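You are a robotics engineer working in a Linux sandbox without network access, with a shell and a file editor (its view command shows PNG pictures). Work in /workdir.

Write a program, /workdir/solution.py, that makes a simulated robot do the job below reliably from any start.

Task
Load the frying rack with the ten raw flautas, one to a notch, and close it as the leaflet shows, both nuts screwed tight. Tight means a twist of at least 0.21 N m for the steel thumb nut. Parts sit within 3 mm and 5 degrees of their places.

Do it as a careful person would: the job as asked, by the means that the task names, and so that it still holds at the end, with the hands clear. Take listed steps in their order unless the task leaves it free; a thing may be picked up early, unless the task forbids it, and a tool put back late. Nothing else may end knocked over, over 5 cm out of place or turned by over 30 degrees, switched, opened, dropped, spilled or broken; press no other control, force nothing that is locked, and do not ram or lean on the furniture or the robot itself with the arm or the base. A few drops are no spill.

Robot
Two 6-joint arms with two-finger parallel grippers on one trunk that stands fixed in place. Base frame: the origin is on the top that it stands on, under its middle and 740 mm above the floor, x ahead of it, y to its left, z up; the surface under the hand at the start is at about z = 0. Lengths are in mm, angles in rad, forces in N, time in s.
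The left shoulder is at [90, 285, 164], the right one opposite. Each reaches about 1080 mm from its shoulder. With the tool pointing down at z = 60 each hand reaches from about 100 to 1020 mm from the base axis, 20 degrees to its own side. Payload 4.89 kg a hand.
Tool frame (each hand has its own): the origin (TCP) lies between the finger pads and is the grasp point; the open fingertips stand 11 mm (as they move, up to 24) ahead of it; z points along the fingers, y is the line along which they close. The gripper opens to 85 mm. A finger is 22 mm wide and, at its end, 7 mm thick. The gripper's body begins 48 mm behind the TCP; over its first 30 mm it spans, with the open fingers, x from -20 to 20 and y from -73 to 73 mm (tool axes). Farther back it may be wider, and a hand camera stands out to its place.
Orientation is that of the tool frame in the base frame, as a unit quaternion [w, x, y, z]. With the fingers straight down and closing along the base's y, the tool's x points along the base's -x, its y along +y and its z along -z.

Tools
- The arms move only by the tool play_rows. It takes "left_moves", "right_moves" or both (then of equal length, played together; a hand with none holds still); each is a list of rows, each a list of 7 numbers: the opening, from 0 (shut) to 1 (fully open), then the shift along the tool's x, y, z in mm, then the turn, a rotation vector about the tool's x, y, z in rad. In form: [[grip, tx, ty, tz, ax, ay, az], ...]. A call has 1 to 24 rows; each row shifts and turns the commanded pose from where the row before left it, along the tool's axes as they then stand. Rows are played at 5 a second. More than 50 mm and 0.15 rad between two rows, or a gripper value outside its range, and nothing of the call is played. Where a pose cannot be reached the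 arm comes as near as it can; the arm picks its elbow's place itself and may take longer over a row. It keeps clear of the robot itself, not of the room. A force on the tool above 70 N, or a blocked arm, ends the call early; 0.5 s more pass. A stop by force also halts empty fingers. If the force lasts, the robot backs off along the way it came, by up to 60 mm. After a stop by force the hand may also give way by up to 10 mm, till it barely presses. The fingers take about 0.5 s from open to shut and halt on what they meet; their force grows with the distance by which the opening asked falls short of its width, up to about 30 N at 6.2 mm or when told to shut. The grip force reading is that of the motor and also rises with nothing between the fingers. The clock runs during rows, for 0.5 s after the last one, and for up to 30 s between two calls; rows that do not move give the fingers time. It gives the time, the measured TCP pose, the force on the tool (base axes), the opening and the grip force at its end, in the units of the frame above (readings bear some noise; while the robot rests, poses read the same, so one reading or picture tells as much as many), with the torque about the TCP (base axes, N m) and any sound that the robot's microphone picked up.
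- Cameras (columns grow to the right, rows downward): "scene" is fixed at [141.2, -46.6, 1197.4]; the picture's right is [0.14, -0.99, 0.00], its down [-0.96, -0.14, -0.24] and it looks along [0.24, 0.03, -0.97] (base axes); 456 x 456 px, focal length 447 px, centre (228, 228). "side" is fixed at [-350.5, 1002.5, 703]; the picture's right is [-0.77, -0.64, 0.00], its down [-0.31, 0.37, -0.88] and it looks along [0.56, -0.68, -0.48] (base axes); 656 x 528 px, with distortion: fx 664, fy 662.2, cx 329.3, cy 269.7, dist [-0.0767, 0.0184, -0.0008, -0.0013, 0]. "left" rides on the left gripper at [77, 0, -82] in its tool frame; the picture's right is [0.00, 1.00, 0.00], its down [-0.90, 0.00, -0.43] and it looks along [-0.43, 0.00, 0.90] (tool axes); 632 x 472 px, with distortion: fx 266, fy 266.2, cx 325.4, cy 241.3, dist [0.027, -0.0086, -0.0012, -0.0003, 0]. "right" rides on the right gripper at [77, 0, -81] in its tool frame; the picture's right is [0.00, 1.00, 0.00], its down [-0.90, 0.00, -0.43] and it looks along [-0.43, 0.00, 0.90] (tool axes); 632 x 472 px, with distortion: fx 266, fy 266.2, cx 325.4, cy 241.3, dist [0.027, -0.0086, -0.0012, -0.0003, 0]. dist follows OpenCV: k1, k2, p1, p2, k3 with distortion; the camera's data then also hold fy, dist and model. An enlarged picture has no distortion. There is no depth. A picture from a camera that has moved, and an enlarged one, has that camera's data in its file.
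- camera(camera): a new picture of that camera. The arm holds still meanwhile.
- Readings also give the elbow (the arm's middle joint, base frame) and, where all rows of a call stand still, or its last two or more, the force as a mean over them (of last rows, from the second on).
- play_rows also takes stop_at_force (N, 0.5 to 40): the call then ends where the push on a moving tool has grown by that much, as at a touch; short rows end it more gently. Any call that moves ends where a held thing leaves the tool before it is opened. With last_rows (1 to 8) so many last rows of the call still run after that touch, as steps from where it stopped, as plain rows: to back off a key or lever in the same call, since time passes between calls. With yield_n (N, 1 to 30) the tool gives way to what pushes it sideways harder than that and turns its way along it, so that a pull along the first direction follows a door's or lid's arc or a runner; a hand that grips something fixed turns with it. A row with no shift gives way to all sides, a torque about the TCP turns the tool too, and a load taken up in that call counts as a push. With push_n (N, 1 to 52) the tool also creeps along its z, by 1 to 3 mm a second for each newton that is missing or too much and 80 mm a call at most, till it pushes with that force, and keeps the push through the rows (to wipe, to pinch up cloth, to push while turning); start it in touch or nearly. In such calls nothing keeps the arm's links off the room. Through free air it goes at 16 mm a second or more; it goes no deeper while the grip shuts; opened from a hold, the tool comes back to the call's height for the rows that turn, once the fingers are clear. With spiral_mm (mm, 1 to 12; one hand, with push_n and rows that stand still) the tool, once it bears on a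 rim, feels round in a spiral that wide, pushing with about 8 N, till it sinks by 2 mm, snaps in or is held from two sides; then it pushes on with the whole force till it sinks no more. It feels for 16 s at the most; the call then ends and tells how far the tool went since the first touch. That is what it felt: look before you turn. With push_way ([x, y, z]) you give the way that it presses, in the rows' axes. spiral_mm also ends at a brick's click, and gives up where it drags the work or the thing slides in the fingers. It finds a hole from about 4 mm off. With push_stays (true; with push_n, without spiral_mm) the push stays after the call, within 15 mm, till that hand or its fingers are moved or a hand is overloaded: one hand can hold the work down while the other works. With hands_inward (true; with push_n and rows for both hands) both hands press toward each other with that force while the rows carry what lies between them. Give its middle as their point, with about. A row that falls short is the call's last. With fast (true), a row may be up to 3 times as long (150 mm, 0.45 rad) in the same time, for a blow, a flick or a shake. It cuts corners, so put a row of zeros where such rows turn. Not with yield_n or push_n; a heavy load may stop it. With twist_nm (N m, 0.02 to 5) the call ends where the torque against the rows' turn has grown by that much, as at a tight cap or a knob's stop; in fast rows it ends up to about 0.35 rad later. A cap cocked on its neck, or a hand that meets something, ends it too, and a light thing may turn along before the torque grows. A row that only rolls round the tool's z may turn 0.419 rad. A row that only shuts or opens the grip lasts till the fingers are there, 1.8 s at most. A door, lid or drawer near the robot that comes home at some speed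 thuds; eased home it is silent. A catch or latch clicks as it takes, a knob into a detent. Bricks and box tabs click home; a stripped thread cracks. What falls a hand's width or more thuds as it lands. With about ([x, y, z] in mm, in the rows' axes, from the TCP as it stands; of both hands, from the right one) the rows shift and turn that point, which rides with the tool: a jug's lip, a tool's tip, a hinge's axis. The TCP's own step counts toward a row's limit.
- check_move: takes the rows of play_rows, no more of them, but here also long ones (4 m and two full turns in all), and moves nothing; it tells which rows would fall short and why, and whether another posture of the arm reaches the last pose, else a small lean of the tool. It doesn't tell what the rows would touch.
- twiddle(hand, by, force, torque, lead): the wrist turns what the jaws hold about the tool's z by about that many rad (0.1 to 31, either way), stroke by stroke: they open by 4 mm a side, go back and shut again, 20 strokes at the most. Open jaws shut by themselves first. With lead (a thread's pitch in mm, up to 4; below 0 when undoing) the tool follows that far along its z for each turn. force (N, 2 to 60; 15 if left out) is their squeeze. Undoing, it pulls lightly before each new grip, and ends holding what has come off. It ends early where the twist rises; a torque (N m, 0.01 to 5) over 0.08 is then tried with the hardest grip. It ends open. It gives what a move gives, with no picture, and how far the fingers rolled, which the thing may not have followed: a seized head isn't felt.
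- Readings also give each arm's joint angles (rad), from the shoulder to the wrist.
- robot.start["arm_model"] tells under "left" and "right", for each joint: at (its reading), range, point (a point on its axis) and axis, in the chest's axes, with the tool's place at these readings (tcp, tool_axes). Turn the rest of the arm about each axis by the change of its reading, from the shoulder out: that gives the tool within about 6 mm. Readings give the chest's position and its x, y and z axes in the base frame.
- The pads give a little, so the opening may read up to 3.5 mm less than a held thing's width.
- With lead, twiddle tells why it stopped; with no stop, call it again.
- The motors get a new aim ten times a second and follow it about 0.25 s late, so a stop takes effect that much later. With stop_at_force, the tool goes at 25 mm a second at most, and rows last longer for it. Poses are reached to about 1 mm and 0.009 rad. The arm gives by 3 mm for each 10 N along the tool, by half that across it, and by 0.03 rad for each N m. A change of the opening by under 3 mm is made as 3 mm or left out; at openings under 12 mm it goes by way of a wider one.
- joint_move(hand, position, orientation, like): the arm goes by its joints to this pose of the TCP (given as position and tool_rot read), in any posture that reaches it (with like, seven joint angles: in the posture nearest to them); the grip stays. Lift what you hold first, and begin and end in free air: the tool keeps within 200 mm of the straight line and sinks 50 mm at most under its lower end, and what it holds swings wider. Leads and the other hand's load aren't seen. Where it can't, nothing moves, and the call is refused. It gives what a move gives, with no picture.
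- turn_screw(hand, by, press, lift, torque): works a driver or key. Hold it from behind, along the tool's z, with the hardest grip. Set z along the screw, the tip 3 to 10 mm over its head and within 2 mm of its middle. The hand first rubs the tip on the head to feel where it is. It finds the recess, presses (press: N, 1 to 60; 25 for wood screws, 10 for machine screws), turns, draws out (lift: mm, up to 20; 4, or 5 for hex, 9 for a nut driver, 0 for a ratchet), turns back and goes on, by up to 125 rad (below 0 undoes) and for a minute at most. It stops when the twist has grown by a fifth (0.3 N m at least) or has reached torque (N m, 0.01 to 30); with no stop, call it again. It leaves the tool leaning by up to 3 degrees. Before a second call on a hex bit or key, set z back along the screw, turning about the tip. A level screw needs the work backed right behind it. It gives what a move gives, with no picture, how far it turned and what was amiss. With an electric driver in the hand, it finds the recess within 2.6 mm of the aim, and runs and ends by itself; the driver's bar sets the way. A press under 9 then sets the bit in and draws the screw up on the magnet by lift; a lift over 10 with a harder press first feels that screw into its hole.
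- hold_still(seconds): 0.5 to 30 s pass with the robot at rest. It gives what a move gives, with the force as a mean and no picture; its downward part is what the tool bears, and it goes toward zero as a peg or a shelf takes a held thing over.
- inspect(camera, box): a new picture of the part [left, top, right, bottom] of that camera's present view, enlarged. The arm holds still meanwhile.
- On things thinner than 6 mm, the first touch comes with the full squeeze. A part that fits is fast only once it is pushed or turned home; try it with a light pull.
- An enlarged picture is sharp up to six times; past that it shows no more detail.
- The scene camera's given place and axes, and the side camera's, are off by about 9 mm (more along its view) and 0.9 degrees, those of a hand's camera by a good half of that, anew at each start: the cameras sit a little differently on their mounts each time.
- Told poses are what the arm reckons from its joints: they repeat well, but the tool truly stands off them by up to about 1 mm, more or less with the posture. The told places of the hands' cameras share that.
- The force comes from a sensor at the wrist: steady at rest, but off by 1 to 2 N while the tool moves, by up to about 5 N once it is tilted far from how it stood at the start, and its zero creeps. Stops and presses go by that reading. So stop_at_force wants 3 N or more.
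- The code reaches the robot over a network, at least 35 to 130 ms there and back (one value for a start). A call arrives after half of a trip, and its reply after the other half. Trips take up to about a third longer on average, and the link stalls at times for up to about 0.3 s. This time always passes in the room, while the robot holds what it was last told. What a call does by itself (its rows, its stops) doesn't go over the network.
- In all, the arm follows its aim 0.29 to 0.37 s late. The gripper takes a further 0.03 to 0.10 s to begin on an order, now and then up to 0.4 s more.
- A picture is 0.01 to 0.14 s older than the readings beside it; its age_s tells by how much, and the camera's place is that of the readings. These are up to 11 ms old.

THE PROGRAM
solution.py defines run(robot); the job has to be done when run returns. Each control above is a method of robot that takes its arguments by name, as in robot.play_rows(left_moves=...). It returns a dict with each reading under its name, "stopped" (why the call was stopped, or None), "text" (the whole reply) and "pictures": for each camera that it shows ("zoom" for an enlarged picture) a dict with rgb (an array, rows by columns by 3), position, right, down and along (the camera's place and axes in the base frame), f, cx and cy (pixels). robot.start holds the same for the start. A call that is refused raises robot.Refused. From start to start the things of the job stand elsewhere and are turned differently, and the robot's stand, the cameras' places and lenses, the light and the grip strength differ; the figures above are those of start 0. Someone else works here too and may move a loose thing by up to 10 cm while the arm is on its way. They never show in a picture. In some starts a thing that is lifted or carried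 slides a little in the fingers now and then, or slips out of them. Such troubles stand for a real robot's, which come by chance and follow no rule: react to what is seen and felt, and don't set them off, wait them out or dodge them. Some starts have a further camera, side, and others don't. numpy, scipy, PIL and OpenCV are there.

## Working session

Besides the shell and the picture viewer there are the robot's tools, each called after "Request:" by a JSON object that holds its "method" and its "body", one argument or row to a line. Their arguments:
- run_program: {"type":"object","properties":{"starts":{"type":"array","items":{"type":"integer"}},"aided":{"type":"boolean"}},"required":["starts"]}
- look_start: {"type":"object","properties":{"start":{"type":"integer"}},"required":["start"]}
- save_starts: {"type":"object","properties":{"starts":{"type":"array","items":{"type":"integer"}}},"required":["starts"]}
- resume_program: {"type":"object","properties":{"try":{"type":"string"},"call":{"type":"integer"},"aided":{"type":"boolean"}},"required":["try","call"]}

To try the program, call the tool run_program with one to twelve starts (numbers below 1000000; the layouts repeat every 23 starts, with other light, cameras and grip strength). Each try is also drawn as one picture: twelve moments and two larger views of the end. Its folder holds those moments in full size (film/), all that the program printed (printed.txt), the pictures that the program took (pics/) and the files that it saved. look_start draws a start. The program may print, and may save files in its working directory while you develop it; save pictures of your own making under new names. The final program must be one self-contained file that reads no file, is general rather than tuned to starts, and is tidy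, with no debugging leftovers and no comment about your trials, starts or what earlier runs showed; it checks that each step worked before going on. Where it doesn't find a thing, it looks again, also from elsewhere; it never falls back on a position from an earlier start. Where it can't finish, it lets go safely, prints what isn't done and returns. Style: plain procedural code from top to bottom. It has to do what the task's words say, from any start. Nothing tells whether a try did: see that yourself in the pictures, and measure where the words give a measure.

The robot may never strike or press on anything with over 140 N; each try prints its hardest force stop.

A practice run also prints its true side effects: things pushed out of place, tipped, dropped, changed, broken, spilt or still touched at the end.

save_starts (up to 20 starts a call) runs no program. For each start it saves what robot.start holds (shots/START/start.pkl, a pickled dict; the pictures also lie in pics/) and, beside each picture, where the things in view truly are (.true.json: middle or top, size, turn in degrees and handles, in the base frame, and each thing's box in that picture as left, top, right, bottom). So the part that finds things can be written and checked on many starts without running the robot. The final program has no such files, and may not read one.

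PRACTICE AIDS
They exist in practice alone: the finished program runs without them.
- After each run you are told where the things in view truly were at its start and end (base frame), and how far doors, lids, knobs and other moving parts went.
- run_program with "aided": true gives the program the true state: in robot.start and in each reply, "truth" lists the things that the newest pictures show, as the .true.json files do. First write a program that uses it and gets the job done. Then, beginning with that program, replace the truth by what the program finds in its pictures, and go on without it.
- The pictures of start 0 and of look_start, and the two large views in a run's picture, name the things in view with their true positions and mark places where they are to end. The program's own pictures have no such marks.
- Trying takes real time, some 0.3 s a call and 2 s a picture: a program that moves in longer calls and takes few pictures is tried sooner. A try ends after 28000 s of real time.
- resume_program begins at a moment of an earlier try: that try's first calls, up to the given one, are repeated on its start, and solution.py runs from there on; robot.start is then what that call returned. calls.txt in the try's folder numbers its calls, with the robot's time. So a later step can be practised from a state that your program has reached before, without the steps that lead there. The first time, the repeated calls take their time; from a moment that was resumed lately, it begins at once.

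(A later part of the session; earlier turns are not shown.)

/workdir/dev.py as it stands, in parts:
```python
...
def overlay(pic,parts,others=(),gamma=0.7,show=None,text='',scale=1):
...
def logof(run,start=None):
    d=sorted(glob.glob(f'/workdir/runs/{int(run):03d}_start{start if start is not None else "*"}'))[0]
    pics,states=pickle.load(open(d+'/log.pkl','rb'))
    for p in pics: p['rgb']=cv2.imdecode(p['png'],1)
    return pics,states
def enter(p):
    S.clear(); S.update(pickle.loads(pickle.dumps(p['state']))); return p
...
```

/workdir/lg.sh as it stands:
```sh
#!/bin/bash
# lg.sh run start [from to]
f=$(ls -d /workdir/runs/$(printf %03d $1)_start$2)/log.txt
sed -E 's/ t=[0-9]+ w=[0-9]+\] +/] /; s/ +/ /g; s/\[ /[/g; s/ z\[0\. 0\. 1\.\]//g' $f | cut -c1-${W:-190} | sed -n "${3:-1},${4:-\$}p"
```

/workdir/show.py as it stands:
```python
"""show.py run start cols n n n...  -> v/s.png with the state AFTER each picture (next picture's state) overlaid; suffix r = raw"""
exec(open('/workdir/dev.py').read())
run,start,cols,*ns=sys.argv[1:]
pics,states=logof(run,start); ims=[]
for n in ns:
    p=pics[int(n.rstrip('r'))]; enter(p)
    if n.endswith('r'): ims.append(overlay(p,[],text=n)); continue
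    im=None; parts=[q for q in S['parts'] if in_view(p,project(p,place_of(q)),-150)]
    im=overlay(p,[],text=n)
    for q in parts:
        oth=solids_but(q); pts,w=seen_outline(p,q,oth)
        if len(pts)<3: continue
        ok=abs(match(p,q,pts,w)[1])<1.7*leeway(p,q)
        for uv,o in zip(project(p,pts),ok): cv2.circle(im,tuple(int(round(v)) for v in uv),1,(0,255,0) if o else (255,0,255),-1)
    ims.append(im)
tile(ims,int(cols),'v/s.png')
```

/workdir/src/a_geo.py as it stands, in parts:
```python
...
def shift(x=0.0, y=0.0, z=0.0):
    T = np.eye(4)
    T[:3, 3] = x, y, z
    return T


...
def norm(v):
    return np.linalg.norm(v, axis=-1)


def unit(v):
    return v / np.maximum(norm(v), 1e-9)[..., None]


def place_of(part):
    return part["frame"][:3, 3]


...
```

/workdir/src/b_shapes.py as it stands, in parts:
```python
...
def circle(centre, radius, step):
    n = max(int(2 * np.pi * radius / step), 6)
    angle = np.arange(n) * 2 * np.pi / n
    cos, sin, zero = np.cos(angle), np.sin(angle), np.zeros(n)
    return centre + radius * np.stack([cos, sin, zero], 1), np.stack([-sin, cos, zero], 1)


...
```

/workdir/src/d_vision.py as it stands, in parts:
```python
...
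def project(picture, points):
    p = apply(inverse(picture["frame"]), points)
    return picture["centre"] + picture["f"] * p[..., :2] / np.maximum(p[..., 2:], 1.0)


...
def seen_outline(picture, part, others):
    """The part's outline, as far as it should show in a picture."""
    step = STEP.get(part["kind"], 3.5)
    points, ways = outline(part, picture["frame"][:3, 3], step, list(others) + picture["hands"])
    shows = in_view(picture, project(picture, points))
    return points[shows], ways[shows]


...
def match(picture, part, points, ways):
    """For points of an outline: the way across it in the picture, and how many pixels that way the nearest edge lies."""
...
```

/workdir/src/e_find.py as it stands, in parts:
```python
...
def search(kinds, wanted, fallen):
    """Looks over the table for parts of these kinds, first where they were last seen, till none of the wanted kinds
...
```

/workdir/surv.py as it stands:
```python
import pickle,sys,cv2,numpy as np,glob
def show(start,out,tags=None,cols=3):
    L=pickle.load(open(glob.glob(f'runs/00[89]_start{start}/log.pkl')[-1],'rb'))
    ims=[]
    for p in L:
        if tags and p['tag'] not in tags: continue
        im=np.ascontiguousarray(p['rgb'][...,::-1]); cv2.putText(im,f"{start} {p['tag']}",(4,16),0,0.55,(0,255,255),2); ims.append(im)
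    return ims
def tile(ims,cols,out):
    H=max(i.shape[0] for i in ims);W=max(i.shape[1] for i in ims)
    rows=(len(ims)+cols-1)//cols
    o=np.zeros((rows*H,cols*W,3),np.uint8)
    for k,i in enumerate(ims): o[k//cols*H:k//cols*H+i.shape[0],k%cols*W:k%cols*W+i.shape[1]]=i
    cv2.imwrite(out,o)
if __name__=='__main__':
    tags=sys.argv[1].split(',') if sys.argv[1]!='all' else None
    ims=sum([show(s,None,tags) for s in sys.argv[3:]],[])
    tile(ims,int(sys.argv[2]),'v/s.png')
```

```bash
cd /workdir && python3 show.py 21 115 2 108r 112r 111r 114r; W=200 ./lg.sh 21 115 | grep "twiddle\|screw_on\|END nut" | cut -c1-330
```

```text
[1171] twiddle {'by': 25, 'force': 15, 'torque': 0.32, 'lead': np.float64(1.25)} {'stopped': None, 'fingers rolled': 19.199, 'strokes': 7} [257.2 84.5 139. ] [0.1 0.1 -1.9] [0.02 0.01 0. ] 39.1
[1173] screw_on -> rise 5.4 stopped False tight None L0.86
[1178] twiddle {'by': 25, 'force': 15, 'torque': 0.32, 'lead': np.float64(1.25)} {'stopped': 'the twist at the wrist rose to the torque asked for', 'fingers rolled': 18.466, 'strokes': 8} [256.5 84.3 
[1179] screw_on -> rise 0.5 stopped True tight None L0.87
[1181] screw_on -> rise 0.4 stopped True tight True L0.81
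[1333] END nut[256.7 84.2 109.2] yaw121.7 L0.92 seated
```

View /workdir/v/s.png

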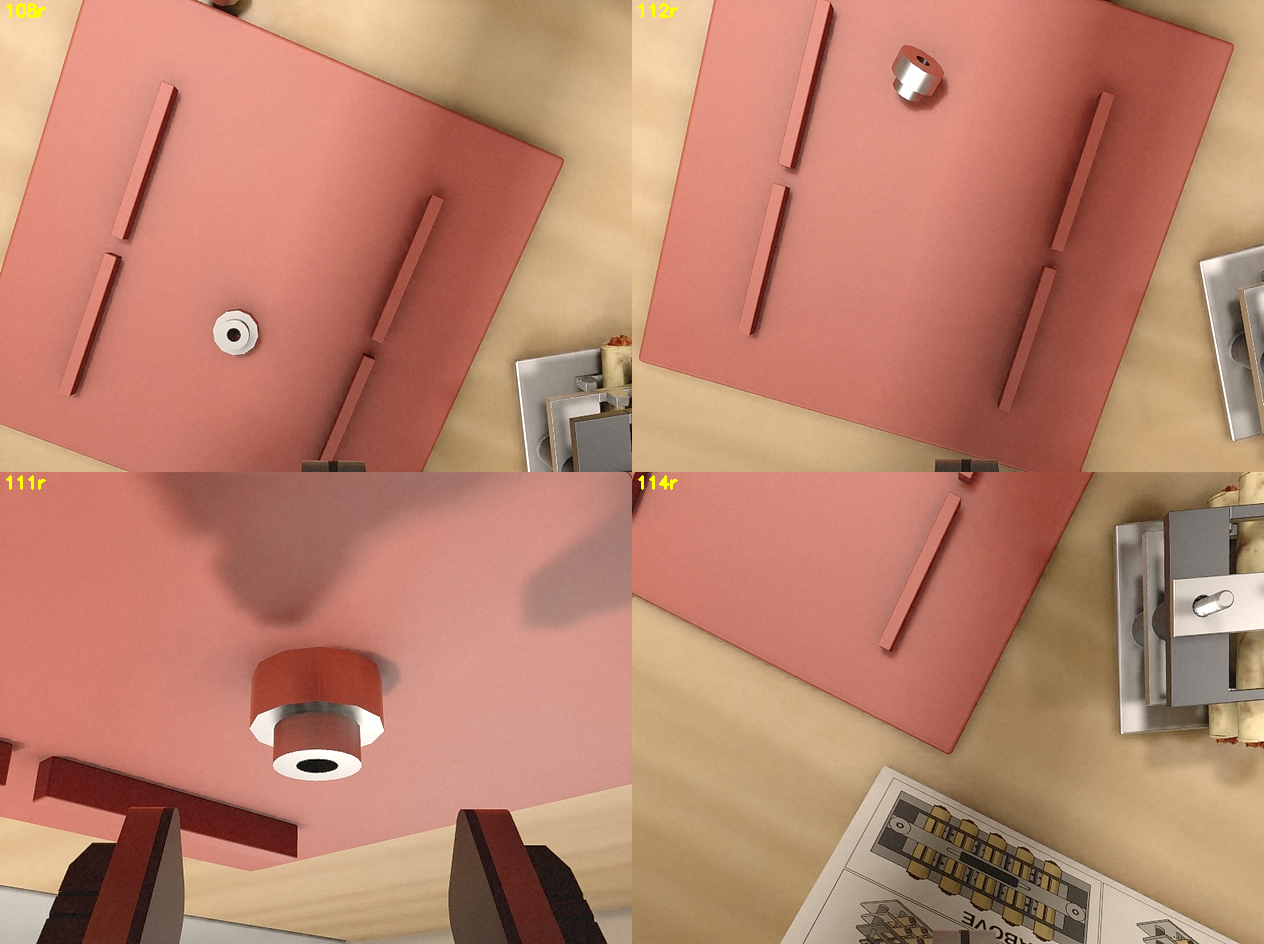

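```bash
cd /workdir && for s in 115 121 131 128; do W=260 ./lg.sh 21 $s | awk '/FILL/{exit} {print}' | grep "tray\|note" ; done;  W=200 ./lg.sh 21 115 | grep -B24 -A12 "catches" | head -44 | cut -c1-150
```

```text
[25] candidates -> tray 0: 
[26] candidates -> tray 0: 
[25] candidates -> tray 0: 
[31] note spacer[289.4 -243.6 11.4] yaw2.1 z[1. 0.04 0. ] L0.65 -> False ['spacer[288.8 -244.8 12.8] yaw-0.7 z[1. -0.01 0. ] L0.27', 'spacer[290.1 -244.9 12.3] yaw-175.1 z[0.97 0.01 -0.23] L0.25']
[43] note spacer[443. -311. 11.7] yaw-0.2 z[1. -0. 0.] L0.67 -> True ['spacer[442. -313.1 20.1] yaw0.5 z[1. 0.01 0. ] L0.57', 'spacer[443.8 -313.7 18.8] yaw4.2 z[0.98 -0.04 0.18] L0.43']
[25] candidates -> tray 0: 
[31] note nut[194.6 -479.9 13.2] yaw-179.8 z[-1. -0. 0.] L0.68 -> True ['nut[194.8 -480.2 12.4] yaw-179.5 z[-1. -0.01 0. ] L0.69', 'nut[194.8 -480.2 12.4] yaw90.3 z[-1. -0.01 -0. ] L0.68']
[105] note nut[447.6 -321.1 13.9] yaw88.9 z[0.02 1. 0. ] L0.64 -> False ['nut[442.3 -321.3 12.9] yaw89.1 z[0.02 1. 0. ] L0.36', 'nut[442.3 -320.9 12.2] yaw-93.8 z[-0.01 0.99 -0.16] L0.37']
[424] look_in_hand -> True pic89 [-5.04 -0.01 25.37] rot[-693. 0. -721.] kept 0.61 slid 0.74 [-5.04 -0.01 25.37]
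[426] feel -> False at [375.9 -141.3 145.1] F[-3.2 1.6 1.2] M[-0.22 -0.31 -0.36] w20.5 g24.7 err[0.55 -0.05 0.09]
[427] feel -> True at [375.6 -140.9 144.2] F[-2.2 2.4 -0.1] M[-0.28 -0.24 -0.36] w20.5 g24.9 err[0.25 0.35 3.19]
[430] feel -> False at [375.4 -140.6 141.8] F[-2.3 1.9 0.8] M[-0.2 -0.3 -0.37] w20.5 g24.5 err[0.67 0.08 0.79]
[431] feel -> True at [375.4 -140. 135.8] F[-3. 1.4 0.2] M[-0.21 -0.32 -0.38] w20.5 g24.8 err[0.67 0.68 13.29]
[434] feel -> True at [375.3 -139.9 136.1] F[-2.8 1.5 -0.4] M[-0.19 -0.31 -0.38] w20.5 g24.8 err[0.31 0.07 13.59]
[437] feel -> True at [375.8 -139.5 134.5] F[-3.1 0.8 0.6] M[-0.21 -0.29 -0.36] w20.5 g24.7 err[0.11 -0.44 11.99]
[440] feel -> True at [375. -139.4 136.2] F[-2.4 0.3 -0.4] M[-0.13 -0.32 -0.37] w20.5 g24.3 err[0.59 -0.11 13.69]
[443] feel -> True at [375.8 -139.3 128.8] F[-2.3 1.9 -0.2] M[-0.13 -0.39 -0.39] w20.5 g24.6 err[0.63 -0.07 6.29]
[446] feel -> True at [375.5 -139. 131. ] F[-2. 0.1 -0.9] M[-0.04 -0.28 -0.28] w20.5 g24.4 err[0.74 -1.32 8.49]
[449] feel -> True at [375.8 -139.1 127.4] F[-2.8 1. 0.5] M[-0.23 -0.3 -0.36] w20.5 g24.8 err[0.38 -0.81 4.89]
[452] feel -> True at [376.7 -139.3 123.5] F[-2.3 -0.4 -0.2] M[-0.03 -0.26 -0.26] w20.5 g25.1 err[-0.5 -1.67 0.99]
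[455] feel -> True at [375.9 -138.8 125.7] F[-2.5 0.9 -0.5] M[-0.17 -0.32 -0.36] w20.5 g24.9 err[0.59 -1.95 3.19]
[458] feel -> True at [376.6 -139.7 127.5] F[-3.9 4.4 0. ] M[-0.13 -0.35 -0.37] w20.5 g25.0 err[0.36 -0.85 4.99]
[461] feel -> True at [376.5 -139.4 124.8] F[-3. 1.4 -0.1] M[-0.18 -0.34 -0.38] w20.5 g25.3 err[0.1 -1.46 2.29]
[464] feel -> True at [376.1 -139.4 126. ] F[-2.2 1. -0.1] M[-0.16 -0.24 -0.3 ] w20.5 g24.1 err[1.86 -0.21 3.49]
[467] feel -> True at [376.9 -139.9 127.8] F[-7.1 0.2 -0.7] M[-0.25 -0.2 -0.34] w20.5 g24.7 err[0.07 -0.14 5.29]
[470] feel -> True at [376.7 -139.8 127.7] F[-3.4 1.8 -0.3] M[-0.26 -0.3 -0.4 ] w20.5 g24.5 err[1.1 0.14 5.19]
[473] feel -> True at [376.6 -139.7 130.5] F[-3.4 1.2 -0.9] M[-0.09 -0.38 -0.41] w20.5 g25.1 err[1.81 0.41 7.99]
[476] feel -> True at [377.5 -138.8 133. ] F[-6.9 -0.9 -0.8] M[-0.14 -0.2 -0.29] w20.5 g24.7 err[0.34 -0.69 10.49]
[479] feel -> True at [377.4 -138.7 130.1] F[-3.2 1.1 -0.2] M[-0.19 -0.32 -0.38] w20.5 g24.4 err[1.08 0.15 7.59]
[482] feel -> False at [377.2 -139.1 122.6] F[-3.4 0.9 0.2] M[-0.18 -0.33 -0.4 ] w20.5 g24.7 err[1.69 -0.27 0.09]
[483] feel -> False at [377.4 -139.2 118.8] F[-3.5 0.9 0.1] M[-0.11 -0.37 -0.4 ] w20.5 g24.8 err[1.89 -0.37 0.79]
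[484] feel -> True at [377.4 -139.2 118.8] F[-3.2 1.1 0.4] M[-0.13 -0.36 -0.4 ] w20.5 g24.8 err[1.89 -0.37 4.29]
[484] slide_down raised Setback the spacer catches on a post
[484] put_in raised Setback the spacer catches on a post
[484] back_off
[485] ==== FILL spacer [122. 0. 66.5]
[487] choose_seat -> [F[122. 0. 66.5], 2]
[487] put_in F[122. 0. 66.5] 2
[488] travel -> T[375.4 -141.3 187. ] yaw1.08 lean[0.67 -0.36]
[489] follow_rack -> pic90 base[321.3 -18.7 0.3] yaw-58. L0.75
[489] look_in_hand -> True pic90 [-3.71 0.01 22.57] rot[-687. -0. -727.] kept 0.63 slid 0.89 [-3.71 0.01 22.57]
[490] feel -> False at [377.2 -139.5 156.7] F[-3.1 0.7 0.1] M[-0.15 -0.32 -0.35] w20.5 g24.8 err[0.77 -0.75 0.54]
[491] follow_rack -> pic91 base[321.2 -18.8 0.4] yaw-58. L0.76
[491] look_in_hand -> True pic91 [-3.69 -0.02 22.53] rot[-687. -0. -726.] kept 0.74 slid 0.73 [-3.64 -0.01 22.47]
[493] feel -> False at [377.3 -139.4 144.6] F[-2.8 1.3 0.6] M[-0.26 -0.28 -0.35] w20.5 g24.3 err[0.48 -0.83 0.41]
[494] feel -> False at [377.2 -139.4 140.7] F[-2.9 0.6 0.2] M[-0.15 -0.31 -0.32] w20.5 g24.8 err[0.38 -0.83 0.51]
```

```bash
cd /workdir && W=220 ./lg.sh 21 128 | grep -v "travel ->\|set_opening\|feel -> False\|sits -> True\|follow_rack\|look_in_hand" > /tmp/l.txt; grep -B5 -A9 -m1 "refit -> False" /tmp/l.txt; echo ...; grep -B3 -A12 -m1 "flauta left" /tmp/l.txt; echo ...;  grep -B6 -A32 -m1 "held thing left" <(tac /tmp/l.txt | sed '/FILL flauta/q' | tac)
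```

```text
[239] put_in F[40.5 0. 25.5] 0
[248] ==== FILL flauta [81. 0. 25.5]
[249] ==== FILL flauta [81. 0. 25.5]
[250] choose_grip -> left [flauta[286.4 231.9 22. ] yaw178.2 z[0. -0. 1.] L0.84, T[312.5 231.1 40.9] yaw-0.03 lean[0.01 0.26], 37.20..4]
[253] refit -> True [pic73] flauta[285.1 231.3 19.4] yaw178.2 z[0. -0. 1.] L0.90
[255] refit -> False [pic73, pic74] flauta[285.1 231.3 19.4] yaw178.2 z[0. -0. 1.] L0.90
[255] forget flauta[285.1 231.3 19.4] yaw178.2 z[0. -0. 1.] L0.90
[255] back_off
[256] ==== FILL flauta [81. 0. 25.5]
[259] look_at -> pic75 [285.14 231.28 0. ]
[259] candidates -> flauta 8: [343. 221. 22.]0.82 [343. 221. 21.]0.79
[262] look_at -> pic76 [343.05 221.41 21.67]
[262] note flauta[343. 221.4 21.7] yaw178.0 z[0. -0. 1.] L0.82 -> True ['flauta[343.2 221.1 19.2] yaw178.1 z[-0. 0. 1.] L0.79', 'flauta[343.2 221.1 19.2] yaw178.0 z[-0.01 0. 1. ] L0.81']
[263] choose_grip -> left [flauta[287.8 278.6 21.4] yaw178.1 z[0. -0. 1.] L0.76, T[313.9 277.7 40.3] yaw-0.03 lean[0.01 0.26], 37.20..4]
[266] refit -> True [pic77] flauta[286.8 278.2 19.7] yaw178.1 z[0. -0. 1.] L0.80
...
[457] choose_seat -> [F[40.5 0. 63.5], 0]
[457] put_in F[40.5 0. 63.5] 0
[458] STOP stopped in row 5 (left hand): the held thing left the tool; the commanded pose is now the measured one [379.7 193.8 170.7] [-0.4 -0.4 0.2]
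[458] travel raised Setback the flauta left the fingers
[458] put_in raised Setback the flauta left the fingers
[458] back_off
[458] forget flauta[353.7 197.8 151.2] yaw171.0 z[-0.01 0.01 1. ] L0.88
[459] ==== FILL flauta [40.5 0. 63.5]
[462] look_at -> pic117 [353.71 197.81 0. ]
[462] candidates -> flauta 8: [377. 220. 22.]0.86 [377. 220. 22.]0.86 [377. 220. 22.]0.86
[465] look_at -> pic118 [376.79 220.35 21.85]
[465] note flauta[376.8 220.4 21.9] yaw178.4 z[-0. 0. 1.] L0.86 -> True ['flauta[377. 220.3 20.2] yaw178.5 z[-0. 0. 1.] L0.85', 'flauta[377. 220.3 20.2] yaw178.5 z[-0.01 0. 1. ] L0.85']
[466] choose_grip -> left [flauta[377. 220.3 20.2] yaw178.5 z[-0. 0. 1.] L0.85, T[403. 219.6 39.1] yaw-0.03 lean[0.01 0.26], 37.20..4]
[469] refit -> True [pic119] flauta[377.3 220.4 19. ] yaw178.6 z[-0. 0. 1.] L0.90
[471] refit -> True [pic119, pic120] flauta[377.2 220.3 18.8] yaw178.6 z[0. -0. 1.] L0.90
[476] choose_seat -> [F[40.5 0. 63.5], 0]
...
[540] slide_down -> height 0.0
[542] ==== FILL spacer [122. 0. 66.5]
[543] ==== FILL spacer [122. 0. 66.5]
[547] choose_grip -> right [spacer[183.5 -408.5 14.6] yaw0.0 L0.95, T[194.9 -408.5 38.4] yaw0.00 lean[0. 0.5], 38..4]
[550] refit -> True [pic134] spacer[183.8 -408.8 14.1] yaw0.0 L0.97
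[552] refit -> True [pic134, pic135] spacer[183.5 -408.8 13.2] yaw-0.1 L0.93
[556] STOP stopped in row 4 (right hand): the held thing left the tool; the commanded pose is now the measured one [213.2 -408. 84.5] [0.8 -0.4 0.6]
[556] back_off
[556] forget spacer[202.1 -408.1 61.1] yaw-0.1 z[-0. 0.01 1. ] L0.93
[557] ==== FILL spacer [122. 0. 66.5]
[560] look_at -> pic136 [202.14 -408.13 0. ]
[560] candidates -> spacer 0: [191. -437. 9.]0.82
[560] candidates -> nut 0: [192. -542. 13.]0.66
[563] look_at -> pic137 [191.35 -437.1 9.46]
[563] note spacer[191.4 -437.1 9.5] yaw83.2 z[0.12 0.99 0. ] L0.82 -> True ['spacer[191.2 -437.1 9.9] yaw83.0 z[0.12 0.99 0. ] L0.83', 'spacer[191.2 -437.1 9.8] yaw-150.8 z[0.12 0.99 -0.01] L0.84']
[566] look_at -> pic138 [191.68 -541.64 13.36]
[566] note nut[191.7 -541.6 13.4] yaw-175.1 z[-1. -0.09 0. ] L0.66 -> True ['nut[191.8 -542. 12.4] yaw-174.5 z[-0.99 -0.1 0. ] L0.65', 'nut[192. -542. 12.3] yaw13.2 z[-0.99 -0.1 -0.02] L0.61']
[583] forget spacer[191.2 -437.1 9.9] yaw83.0 z[0.12 0.99 0. ] L0.83
[583] choose_grip raised Setback no hand can get at a spacer
[583] back_off
[584] ==== FILL spacer [122. 0. 66.5]
[587] look_at -> pic139 [191.21 -437.06 0. ]
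[587] candidates -> spacer 0: [191. -437. 10.]0.81
[590] look_at -> pic140 [191.34 -436.81 9.9 ]
[590] note spacer[191.3 -436.8 9.9] yaw83.1 z[0.12 0.99 0. ] L0.81 -> True ['spacer[191.1 -437. 8.9] yaw83.0 z[0.12 0.99 0. ] L0.77', 'spacer[191.1 -437. 8.9] yaw-141.5 z[0.12 0.99 -0. ] L0.77']
[591] choose_grip -> right [spacer[191.1 -437. 8.9] yaw83.0 z[0.12 0.99 0. ] L0.77, T[194.5 -409.5 22.8] yaw1.45 lean[-0.99 0.12], 38..4]
[595] refit -> True [pic141] spacer[191.3 -437.5 9.3] yaw83.3 z[0.12 0.99 0. ] L0.91
[597] refit -> True [pic141, pic142] spacer[191.4 -436.9 9.9] yaw83.3 z[0.12 0.99 0. ] L0.87
[599] feel -> True at [196.3 -399.5 29.5] F[1.1 1.2 1. ] M[0.02 -0.07 -0.13] w38.0 g0.1 err[1.64 9.96 5.82]
[599] back_off
[600] ==== FILL spacer [122. 0. 66.5]
[601] choose_grip -> right [spacer[191.4 -436.9 9.9] yaw83.3 z[0.12 0.99 0. ] L0.87, T[194.7 -409.5 23.7] yaw1.45 lean[-0.99 0.12], 38..4]
[604] refit -> True [pic143] spacer[191.6 -437.6 9.3] yaw83.3 z[0.12 0.99 0. ] L0.92
[606] refit -> True [pic143, pic144] spacer[191.6 -436.9 9.9] yaw83.3 z[0.12 0.99 0. ] L0.88
[608] feel -> True at [196.2 -402. 29.5] F[0.4 -0.4 4. ] M[0.09 -0.16 -0.14] w38.0 g0.1 err[1.34 7.47 5.77]
[608] back_off
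[609] ==== FILL spacer [122. 0. 66.5]
[630] forget spacer[191.6 -436.9 9.9] yaw83.3 z[0.12 0.99 0. ] L0.88
[630] choose_grip raised Setback no hand can get at a spacer
```

```bash
cd /workdir && for s in 115 121 131 128; do tail -1 runs/021_start$s/log.txt | cut -c1-60; done; python3 - <<'EOF'
import re,collections
for s in (121,):
    last=0; tot=collections.Counter(); cnt=collections.Counter()
    for l in open(f'/workdir/runs/021_start{s}/log.txt'):
        m=re.match(r'\[(\d+) t=(\d+) w=(\d+)\]\s+(\S+)',l)
        if not m: continue
        w=int(m[3]); tot[m[4]]+=w-last; cnt[m[4]]+=1; last=w
    print([(k,v,cnt[k]) for k,v in tot.most_common(14)])
EOF
W=200 ./lg.sh 21 121 | grep -v "travel ->\|set_opening\|feel -> False" | awk '/FILL grid/{f=1} f{print; n++} n>75{exit}' | grep -v "END\|FILL" | cut -c1-215
```

```text
[1333 t=3073 w=5481]  END flauta[320.8 -19.6  26.2] yaw31.7 
[709 t=1456 w=3056]  END spacer[420.7  46.6  66.3] yaw90.9 z
[741 t=1024 w=1562]  END spacer[ 448.5 -414.8   21.3] yaw-0.
[929 t=1429 w=2211]  END spacer[ 191.6 -437.    10. ] yaw83.
[('feel', 1112, 164), ('twiddle', 1051, 6), ('travel', 397, 74), ('set_opening', 143, 75), ('follow_rack', 88, 62), ('choose_seat', 76, 21), ('====', 38, 51), ('refit', 37, 48), ('candidates', 35, 11), ('choose_grip', 29, 26), ('screw_on', 25, 8), ('STOP', 7, 3), ('look_at', 6, 9), ('look_in_hand', 6, 40)]
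[538] follow_rack -> pic101 base[315. 106.7 -0.6] yaw-28. L0.85
[538] sits -> True spacer L0.88 [1.01 -0.04 -0.24]
[539] choose_grip -> right [grid[420.7 -245.1 18. ] yaw89.8 L0.88, T[398.2 -245. 36. ] yaw-0.00 lean[-0. -0.], 54.40..4]
[542] refit -> True [pic102] grid[420.3 -244.9 19. ] yaw89.8 L0.70
[544] refit -> True [pic102, pic103] grid[420.2 -245. 19. ] yaw89.9 L0.68
[549] choose_seat -> [F[0. 0. 81.5], 0]
[549] put_in F[0. 0. 81.5] 0
[551] follow_rack -> pic104 base[314.7 105.8 -0.2] yaw-29. L0.66
[551] look_in_hand -> True pic104 [-20.5 -0.17 19.84] rot[-61. -6. -998.] kept 0.54 slid 0.65 [-20.5 -0.17 19.84]
[553] follow_rack -> pic105 base[314.7 105.9 -0.2] yaw-29. L0.70
[553] look_in_hand -> True pic105 [-20.43 -0.22 19.8 ] rot[-62. -5. -998.] kept 0.65 slid 0.65 [-20.44 -0.22 19.81]
[560] feel -> True at [304.7 87. 99.7] F[-0.1 1.1 -3.3] M[-0.19 -0.01 -0.02] w44.8 g41.4 err[0.7 -0.14 2.93]
[560] slide_down -> height -0.1
[563] follow_rack -> pic106 base[315.3 106.1 -0.6] yaw-29. L0.70
[563] sits -> True grid L0.63 [-0.15 -0.12 -0.2 ]
[564] choose_grip -> right [handle[493.5 -245.5 6.5] yaw89.8 L0.75, T[493.5 -245.5 92.5] yaw1.57 lean[0. -0.], 40..4]
[567] refit -> True [pic107] handle[493.2 -245. 6.5] yaw89.9 L0.63
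[569] refit -> True [pic107, pic108] handle[493.1 -245.1 6.8] yaw89.9 L0.60
[574] choose_seat -> [F[0. 0. 89.5], 0]
[574] put_in F[0. 0. 89.5] 0
[577] follow_rack -> pic109 base[315. 105.3 -0.1] yaw-28. L0.57
[577] look_in_hand -> True pic109 [-0.77 6.15 85.65] rot[5. -91. -996.] kept 0.35 slid 0.38 [-0.84 6.12 85.41]
[579] follow_rack -> pic110 base[314.9 105.1 -0.2] yaw-28. L0.63
[579] look_in_hand -> True pic110 [-0.82 6.26 85.64] rot[5. -93. -996.] kept 0.36 slid 0.40 [-0.9 6.18 84.12]
[581] feel -> True at [315.8 106.1 202.1] F[1. 1.1 -3.5] M[-0.19 0.07 0.04] w17.6 g41.4 err[0.41 -0.63 1.47]
[584] feel -> True at [314.9 106.8 203.3] F[1. 1. -4.3] M[-0.21 0.08 0.03] w17.6 g41.8 err[0.13 -0.51 2.67]
[587] feel -> True at [315.3 106.1 203.1] F[0.6 1.2 -3.5] M[-0.21 0.09 0.01] w17.6 g41.9 err[0.45 -0.21 2.47]
[593] feel -> True at [315.6 107.3 179.6] F[0.5 0.5 -2.2] M[-0.32 -0.11 -0.03] w17.6 g42.3 err[0.05 0.08 7.47]
[593] slide_down -> height 4.5
[596] follow_rack -> pic111 base[315.4 106.3 -0.1] yaw-28. L0.65
[596] sits -> True handle L0.62 [-0.2 0.18 -0. ]
[599] choose_grip -> right [nut[232.7 -361.9 15. ] yaw-0.1 L0.79, T[239.6 -361.9 34.3] yaw0.00 lean[0. 0.3], 42..4]
[602] refit -> True [pic112] nut[231.7 -361.2 20.4] yaw-0.1 L0.94
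[604] refit -> True [pic112, pic113] nut[231.7 -361.3 21.3] yaw-0.0 L0.83
[608] choose_seat -> None
[608] set_down
[609] look_in_hand -> True pic114 [1.2 -0.26 20.94] rot[295. 0. -955.] kept 0.79 slid 0.79 [1.14 -0.27 21.02]
[612] feel -> True at [297.3 -294.8 40.8] F[1.3 1.2 0.5] M[-0.19 0.15 0.07] w28.0 g42.1 err[-0.04 -0.06 1.15]
[615] choose_grip -> right [nut[289.9 -295.1 21.1] yaw-0.0 z[0. -0. 1.] L0.83, T[289.9 -295.1 41.4] yaw0.00 lean[0. -0.], 42..4]
[618] refit -> True [pic115] nut[289.9 -295.3 21.6] yaw-0.0 z[0. -0. 1.] L0.91
[620] refit -> True [pic115, pic116] nut[290. -295.2 21.2] yaw-0.1 z[0. -0. 1.] L0.88
[625] choose_seat -> [F[-122. 0. 108.5], 0]
[625] put_in F[-122. 0. 108.5] 0
[628] follow_rack -> pic117 base[315.2 106. -0.3] yaw-28. L0.70
[628] look_in_hand -> True pic117 [-0.31 -0.14 20.43] rot[0. -0. -1000.] kept 0.75 slid 0.78 [-0.05 -0.14 20.12]
[630] follow_rack -> pic118 base[316. 106.1 -0.1] yaw-28. L0.85
[630] look_in_hand -> True pic118 [-0.31 -0.24 20.38] rot[0. -0. -1000.] kept 0.82 slid 0.82 [-0.25 -0.24 20.32]
[638] feel -> True at [208.3 164.9 135.8] F[-0.4 -0.5 0.2] M[-0.16 0.02 0.02] w28.0 g41.9 err[-0.32 -0.32 2. ]
[638] slide_down -> height 7.0
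[639] twiddle {'by': 25, 'force': 15, 'torque': 0.32, 'lead': np.float64(1.25)} {'stopped': None, 'stops so far': '2, the hardest at 143 N', 'fingers rolled': 17.977, 'strokes': 7} [207.6 164.9 132.8]
[640] screw_on -> rise 5.0 stopped False tight None L0.82
[642] follow_rack -> pic119 base[315.1 106. 0. ] yaw-28. L0.75
[645] twiddle {'by': 25, 'force': 15, 'torque': 0.32, 'lead': np.float64(1.25)} {'stopped': None, 'stops so far': '2, the hardest at 143 N', 'fingers rolled': 17.977, 'strokes': 7} [207.1 164.6 128.9]
[646] screw_on -> rise 0.0 stopped False tight None L0.84
[648] follow_rack -> pic120 base[314.5 105.8 0. ] yaw-28. L0.85
[651] twiddle {'by': 25, 'force': 15, 'torque': 0.32, 'lead': np.float64(1.25)} {'stopped': 'the twist at the wrist rose to the torque asked for', 'stops so far': '2, the hardest at 143 N', 'fingers r
[652] screw_on -> rise 0.1 stopped True tight None L0.79
[654] follow_rack -> pic121 base[314.9 105.3 -0.1] yaw-28. L0.85
[654] screw_on -> rise 0.2 stopped True tight True L0.76
[655] choose_grip -> right [nut[128.1 -208.1 13.8] yaw0.0 L0.77, T[134.1 -204.6 33.1] yaw0.52 lean[-0.15 0.26], 42..4]
[658] refit -> True [pic122] nut[127.7 -208.4 13.3] yaw0.0 L0.94
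[660] refit -> True [pic122, pic123] nut[127.7 -208.4 13.2] yaw0.0 L0.82
[664] choose_seat -> None
[664] set_down
```

```bash
cd /workdir && cat > /tmp/ds.py <<'EOF'
exec(open('/workdir/dev.py').read())
import re
data=[]
for s in (115,121,131,128):
    pics,_=logof(21,s); first=second=None; seen=[]
    for l in open(f'/workdir/runs/021_start{s}/log.txt'):
        m=re.search(r'look_at -> pic(\d+) \[(.*)\]',l)
        if m:
            if float(m[2].split()[2])==0: first=int(m[1])
            else: second=int(m[1])
        m=re.search(r"note (nut|spacer).*-> (True|False) \['(.*)', '(.*)'\]",l)
        if m:
            best=None
            for t in (m[3],m[4]):
                q=re.match(r'\w+\[(.*?)\] yaw\S+ z\[(.*?)\] L(\S+)',t); c=(float(q[3]),np.array(q[1].split(),float),np.array(q[2].split(),float))
                if best is None or c[0]>best[0]+0.08: best=c
            if best[0]<0.5 or any(norm(best[1]-x)<2 for x in seen): continue
            seen.append(best[1])
            F=shift(*best[1]); F[:3,:3]=Rotation.align_vectors([unit(best[2])],[[0,0,1]])[0].as_matrix()
            data.append((s,dict(kind=m[1],frame=F,likeness=best[0]),[{k:v for k,v in pics[n].items() if k!='png'} for n in (first,second)]))
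pickle.dump(data,open('/tmp/ds.pkl','wb')); print(len(data))
ims=[]
for i,(s,part,ps) in enumerate(data):
    p=ps[1]; enter(p); im=overlay(p,[]); 
    pts,w=seen_outline(p,part,[])
    for uv in project(p,pts)[::2]: cv2.circle(im,tuple(int(round(v)) for v in uv),1,(0,255,0),-1)
    c=project(p,place_of(part)); im=cv2.getRectSubPix(im,(170,170),tuple(map(float,c)))
    cv2.putText(im,f"{i} {part['kind'][0]} {part['likeness']:.2f}",(3,14),0,0.5,(0,255,255),2); ims.append(im)
while len(ims)%8: ims.append(0*ims[0])
cv2.imwrite('v/s.png',np.vstack([np.hstack(ims[i:i+8]) for i in range(0,len(ims),8)]))
EOF
python3 /tmp/ds.py
```

```text
35
```

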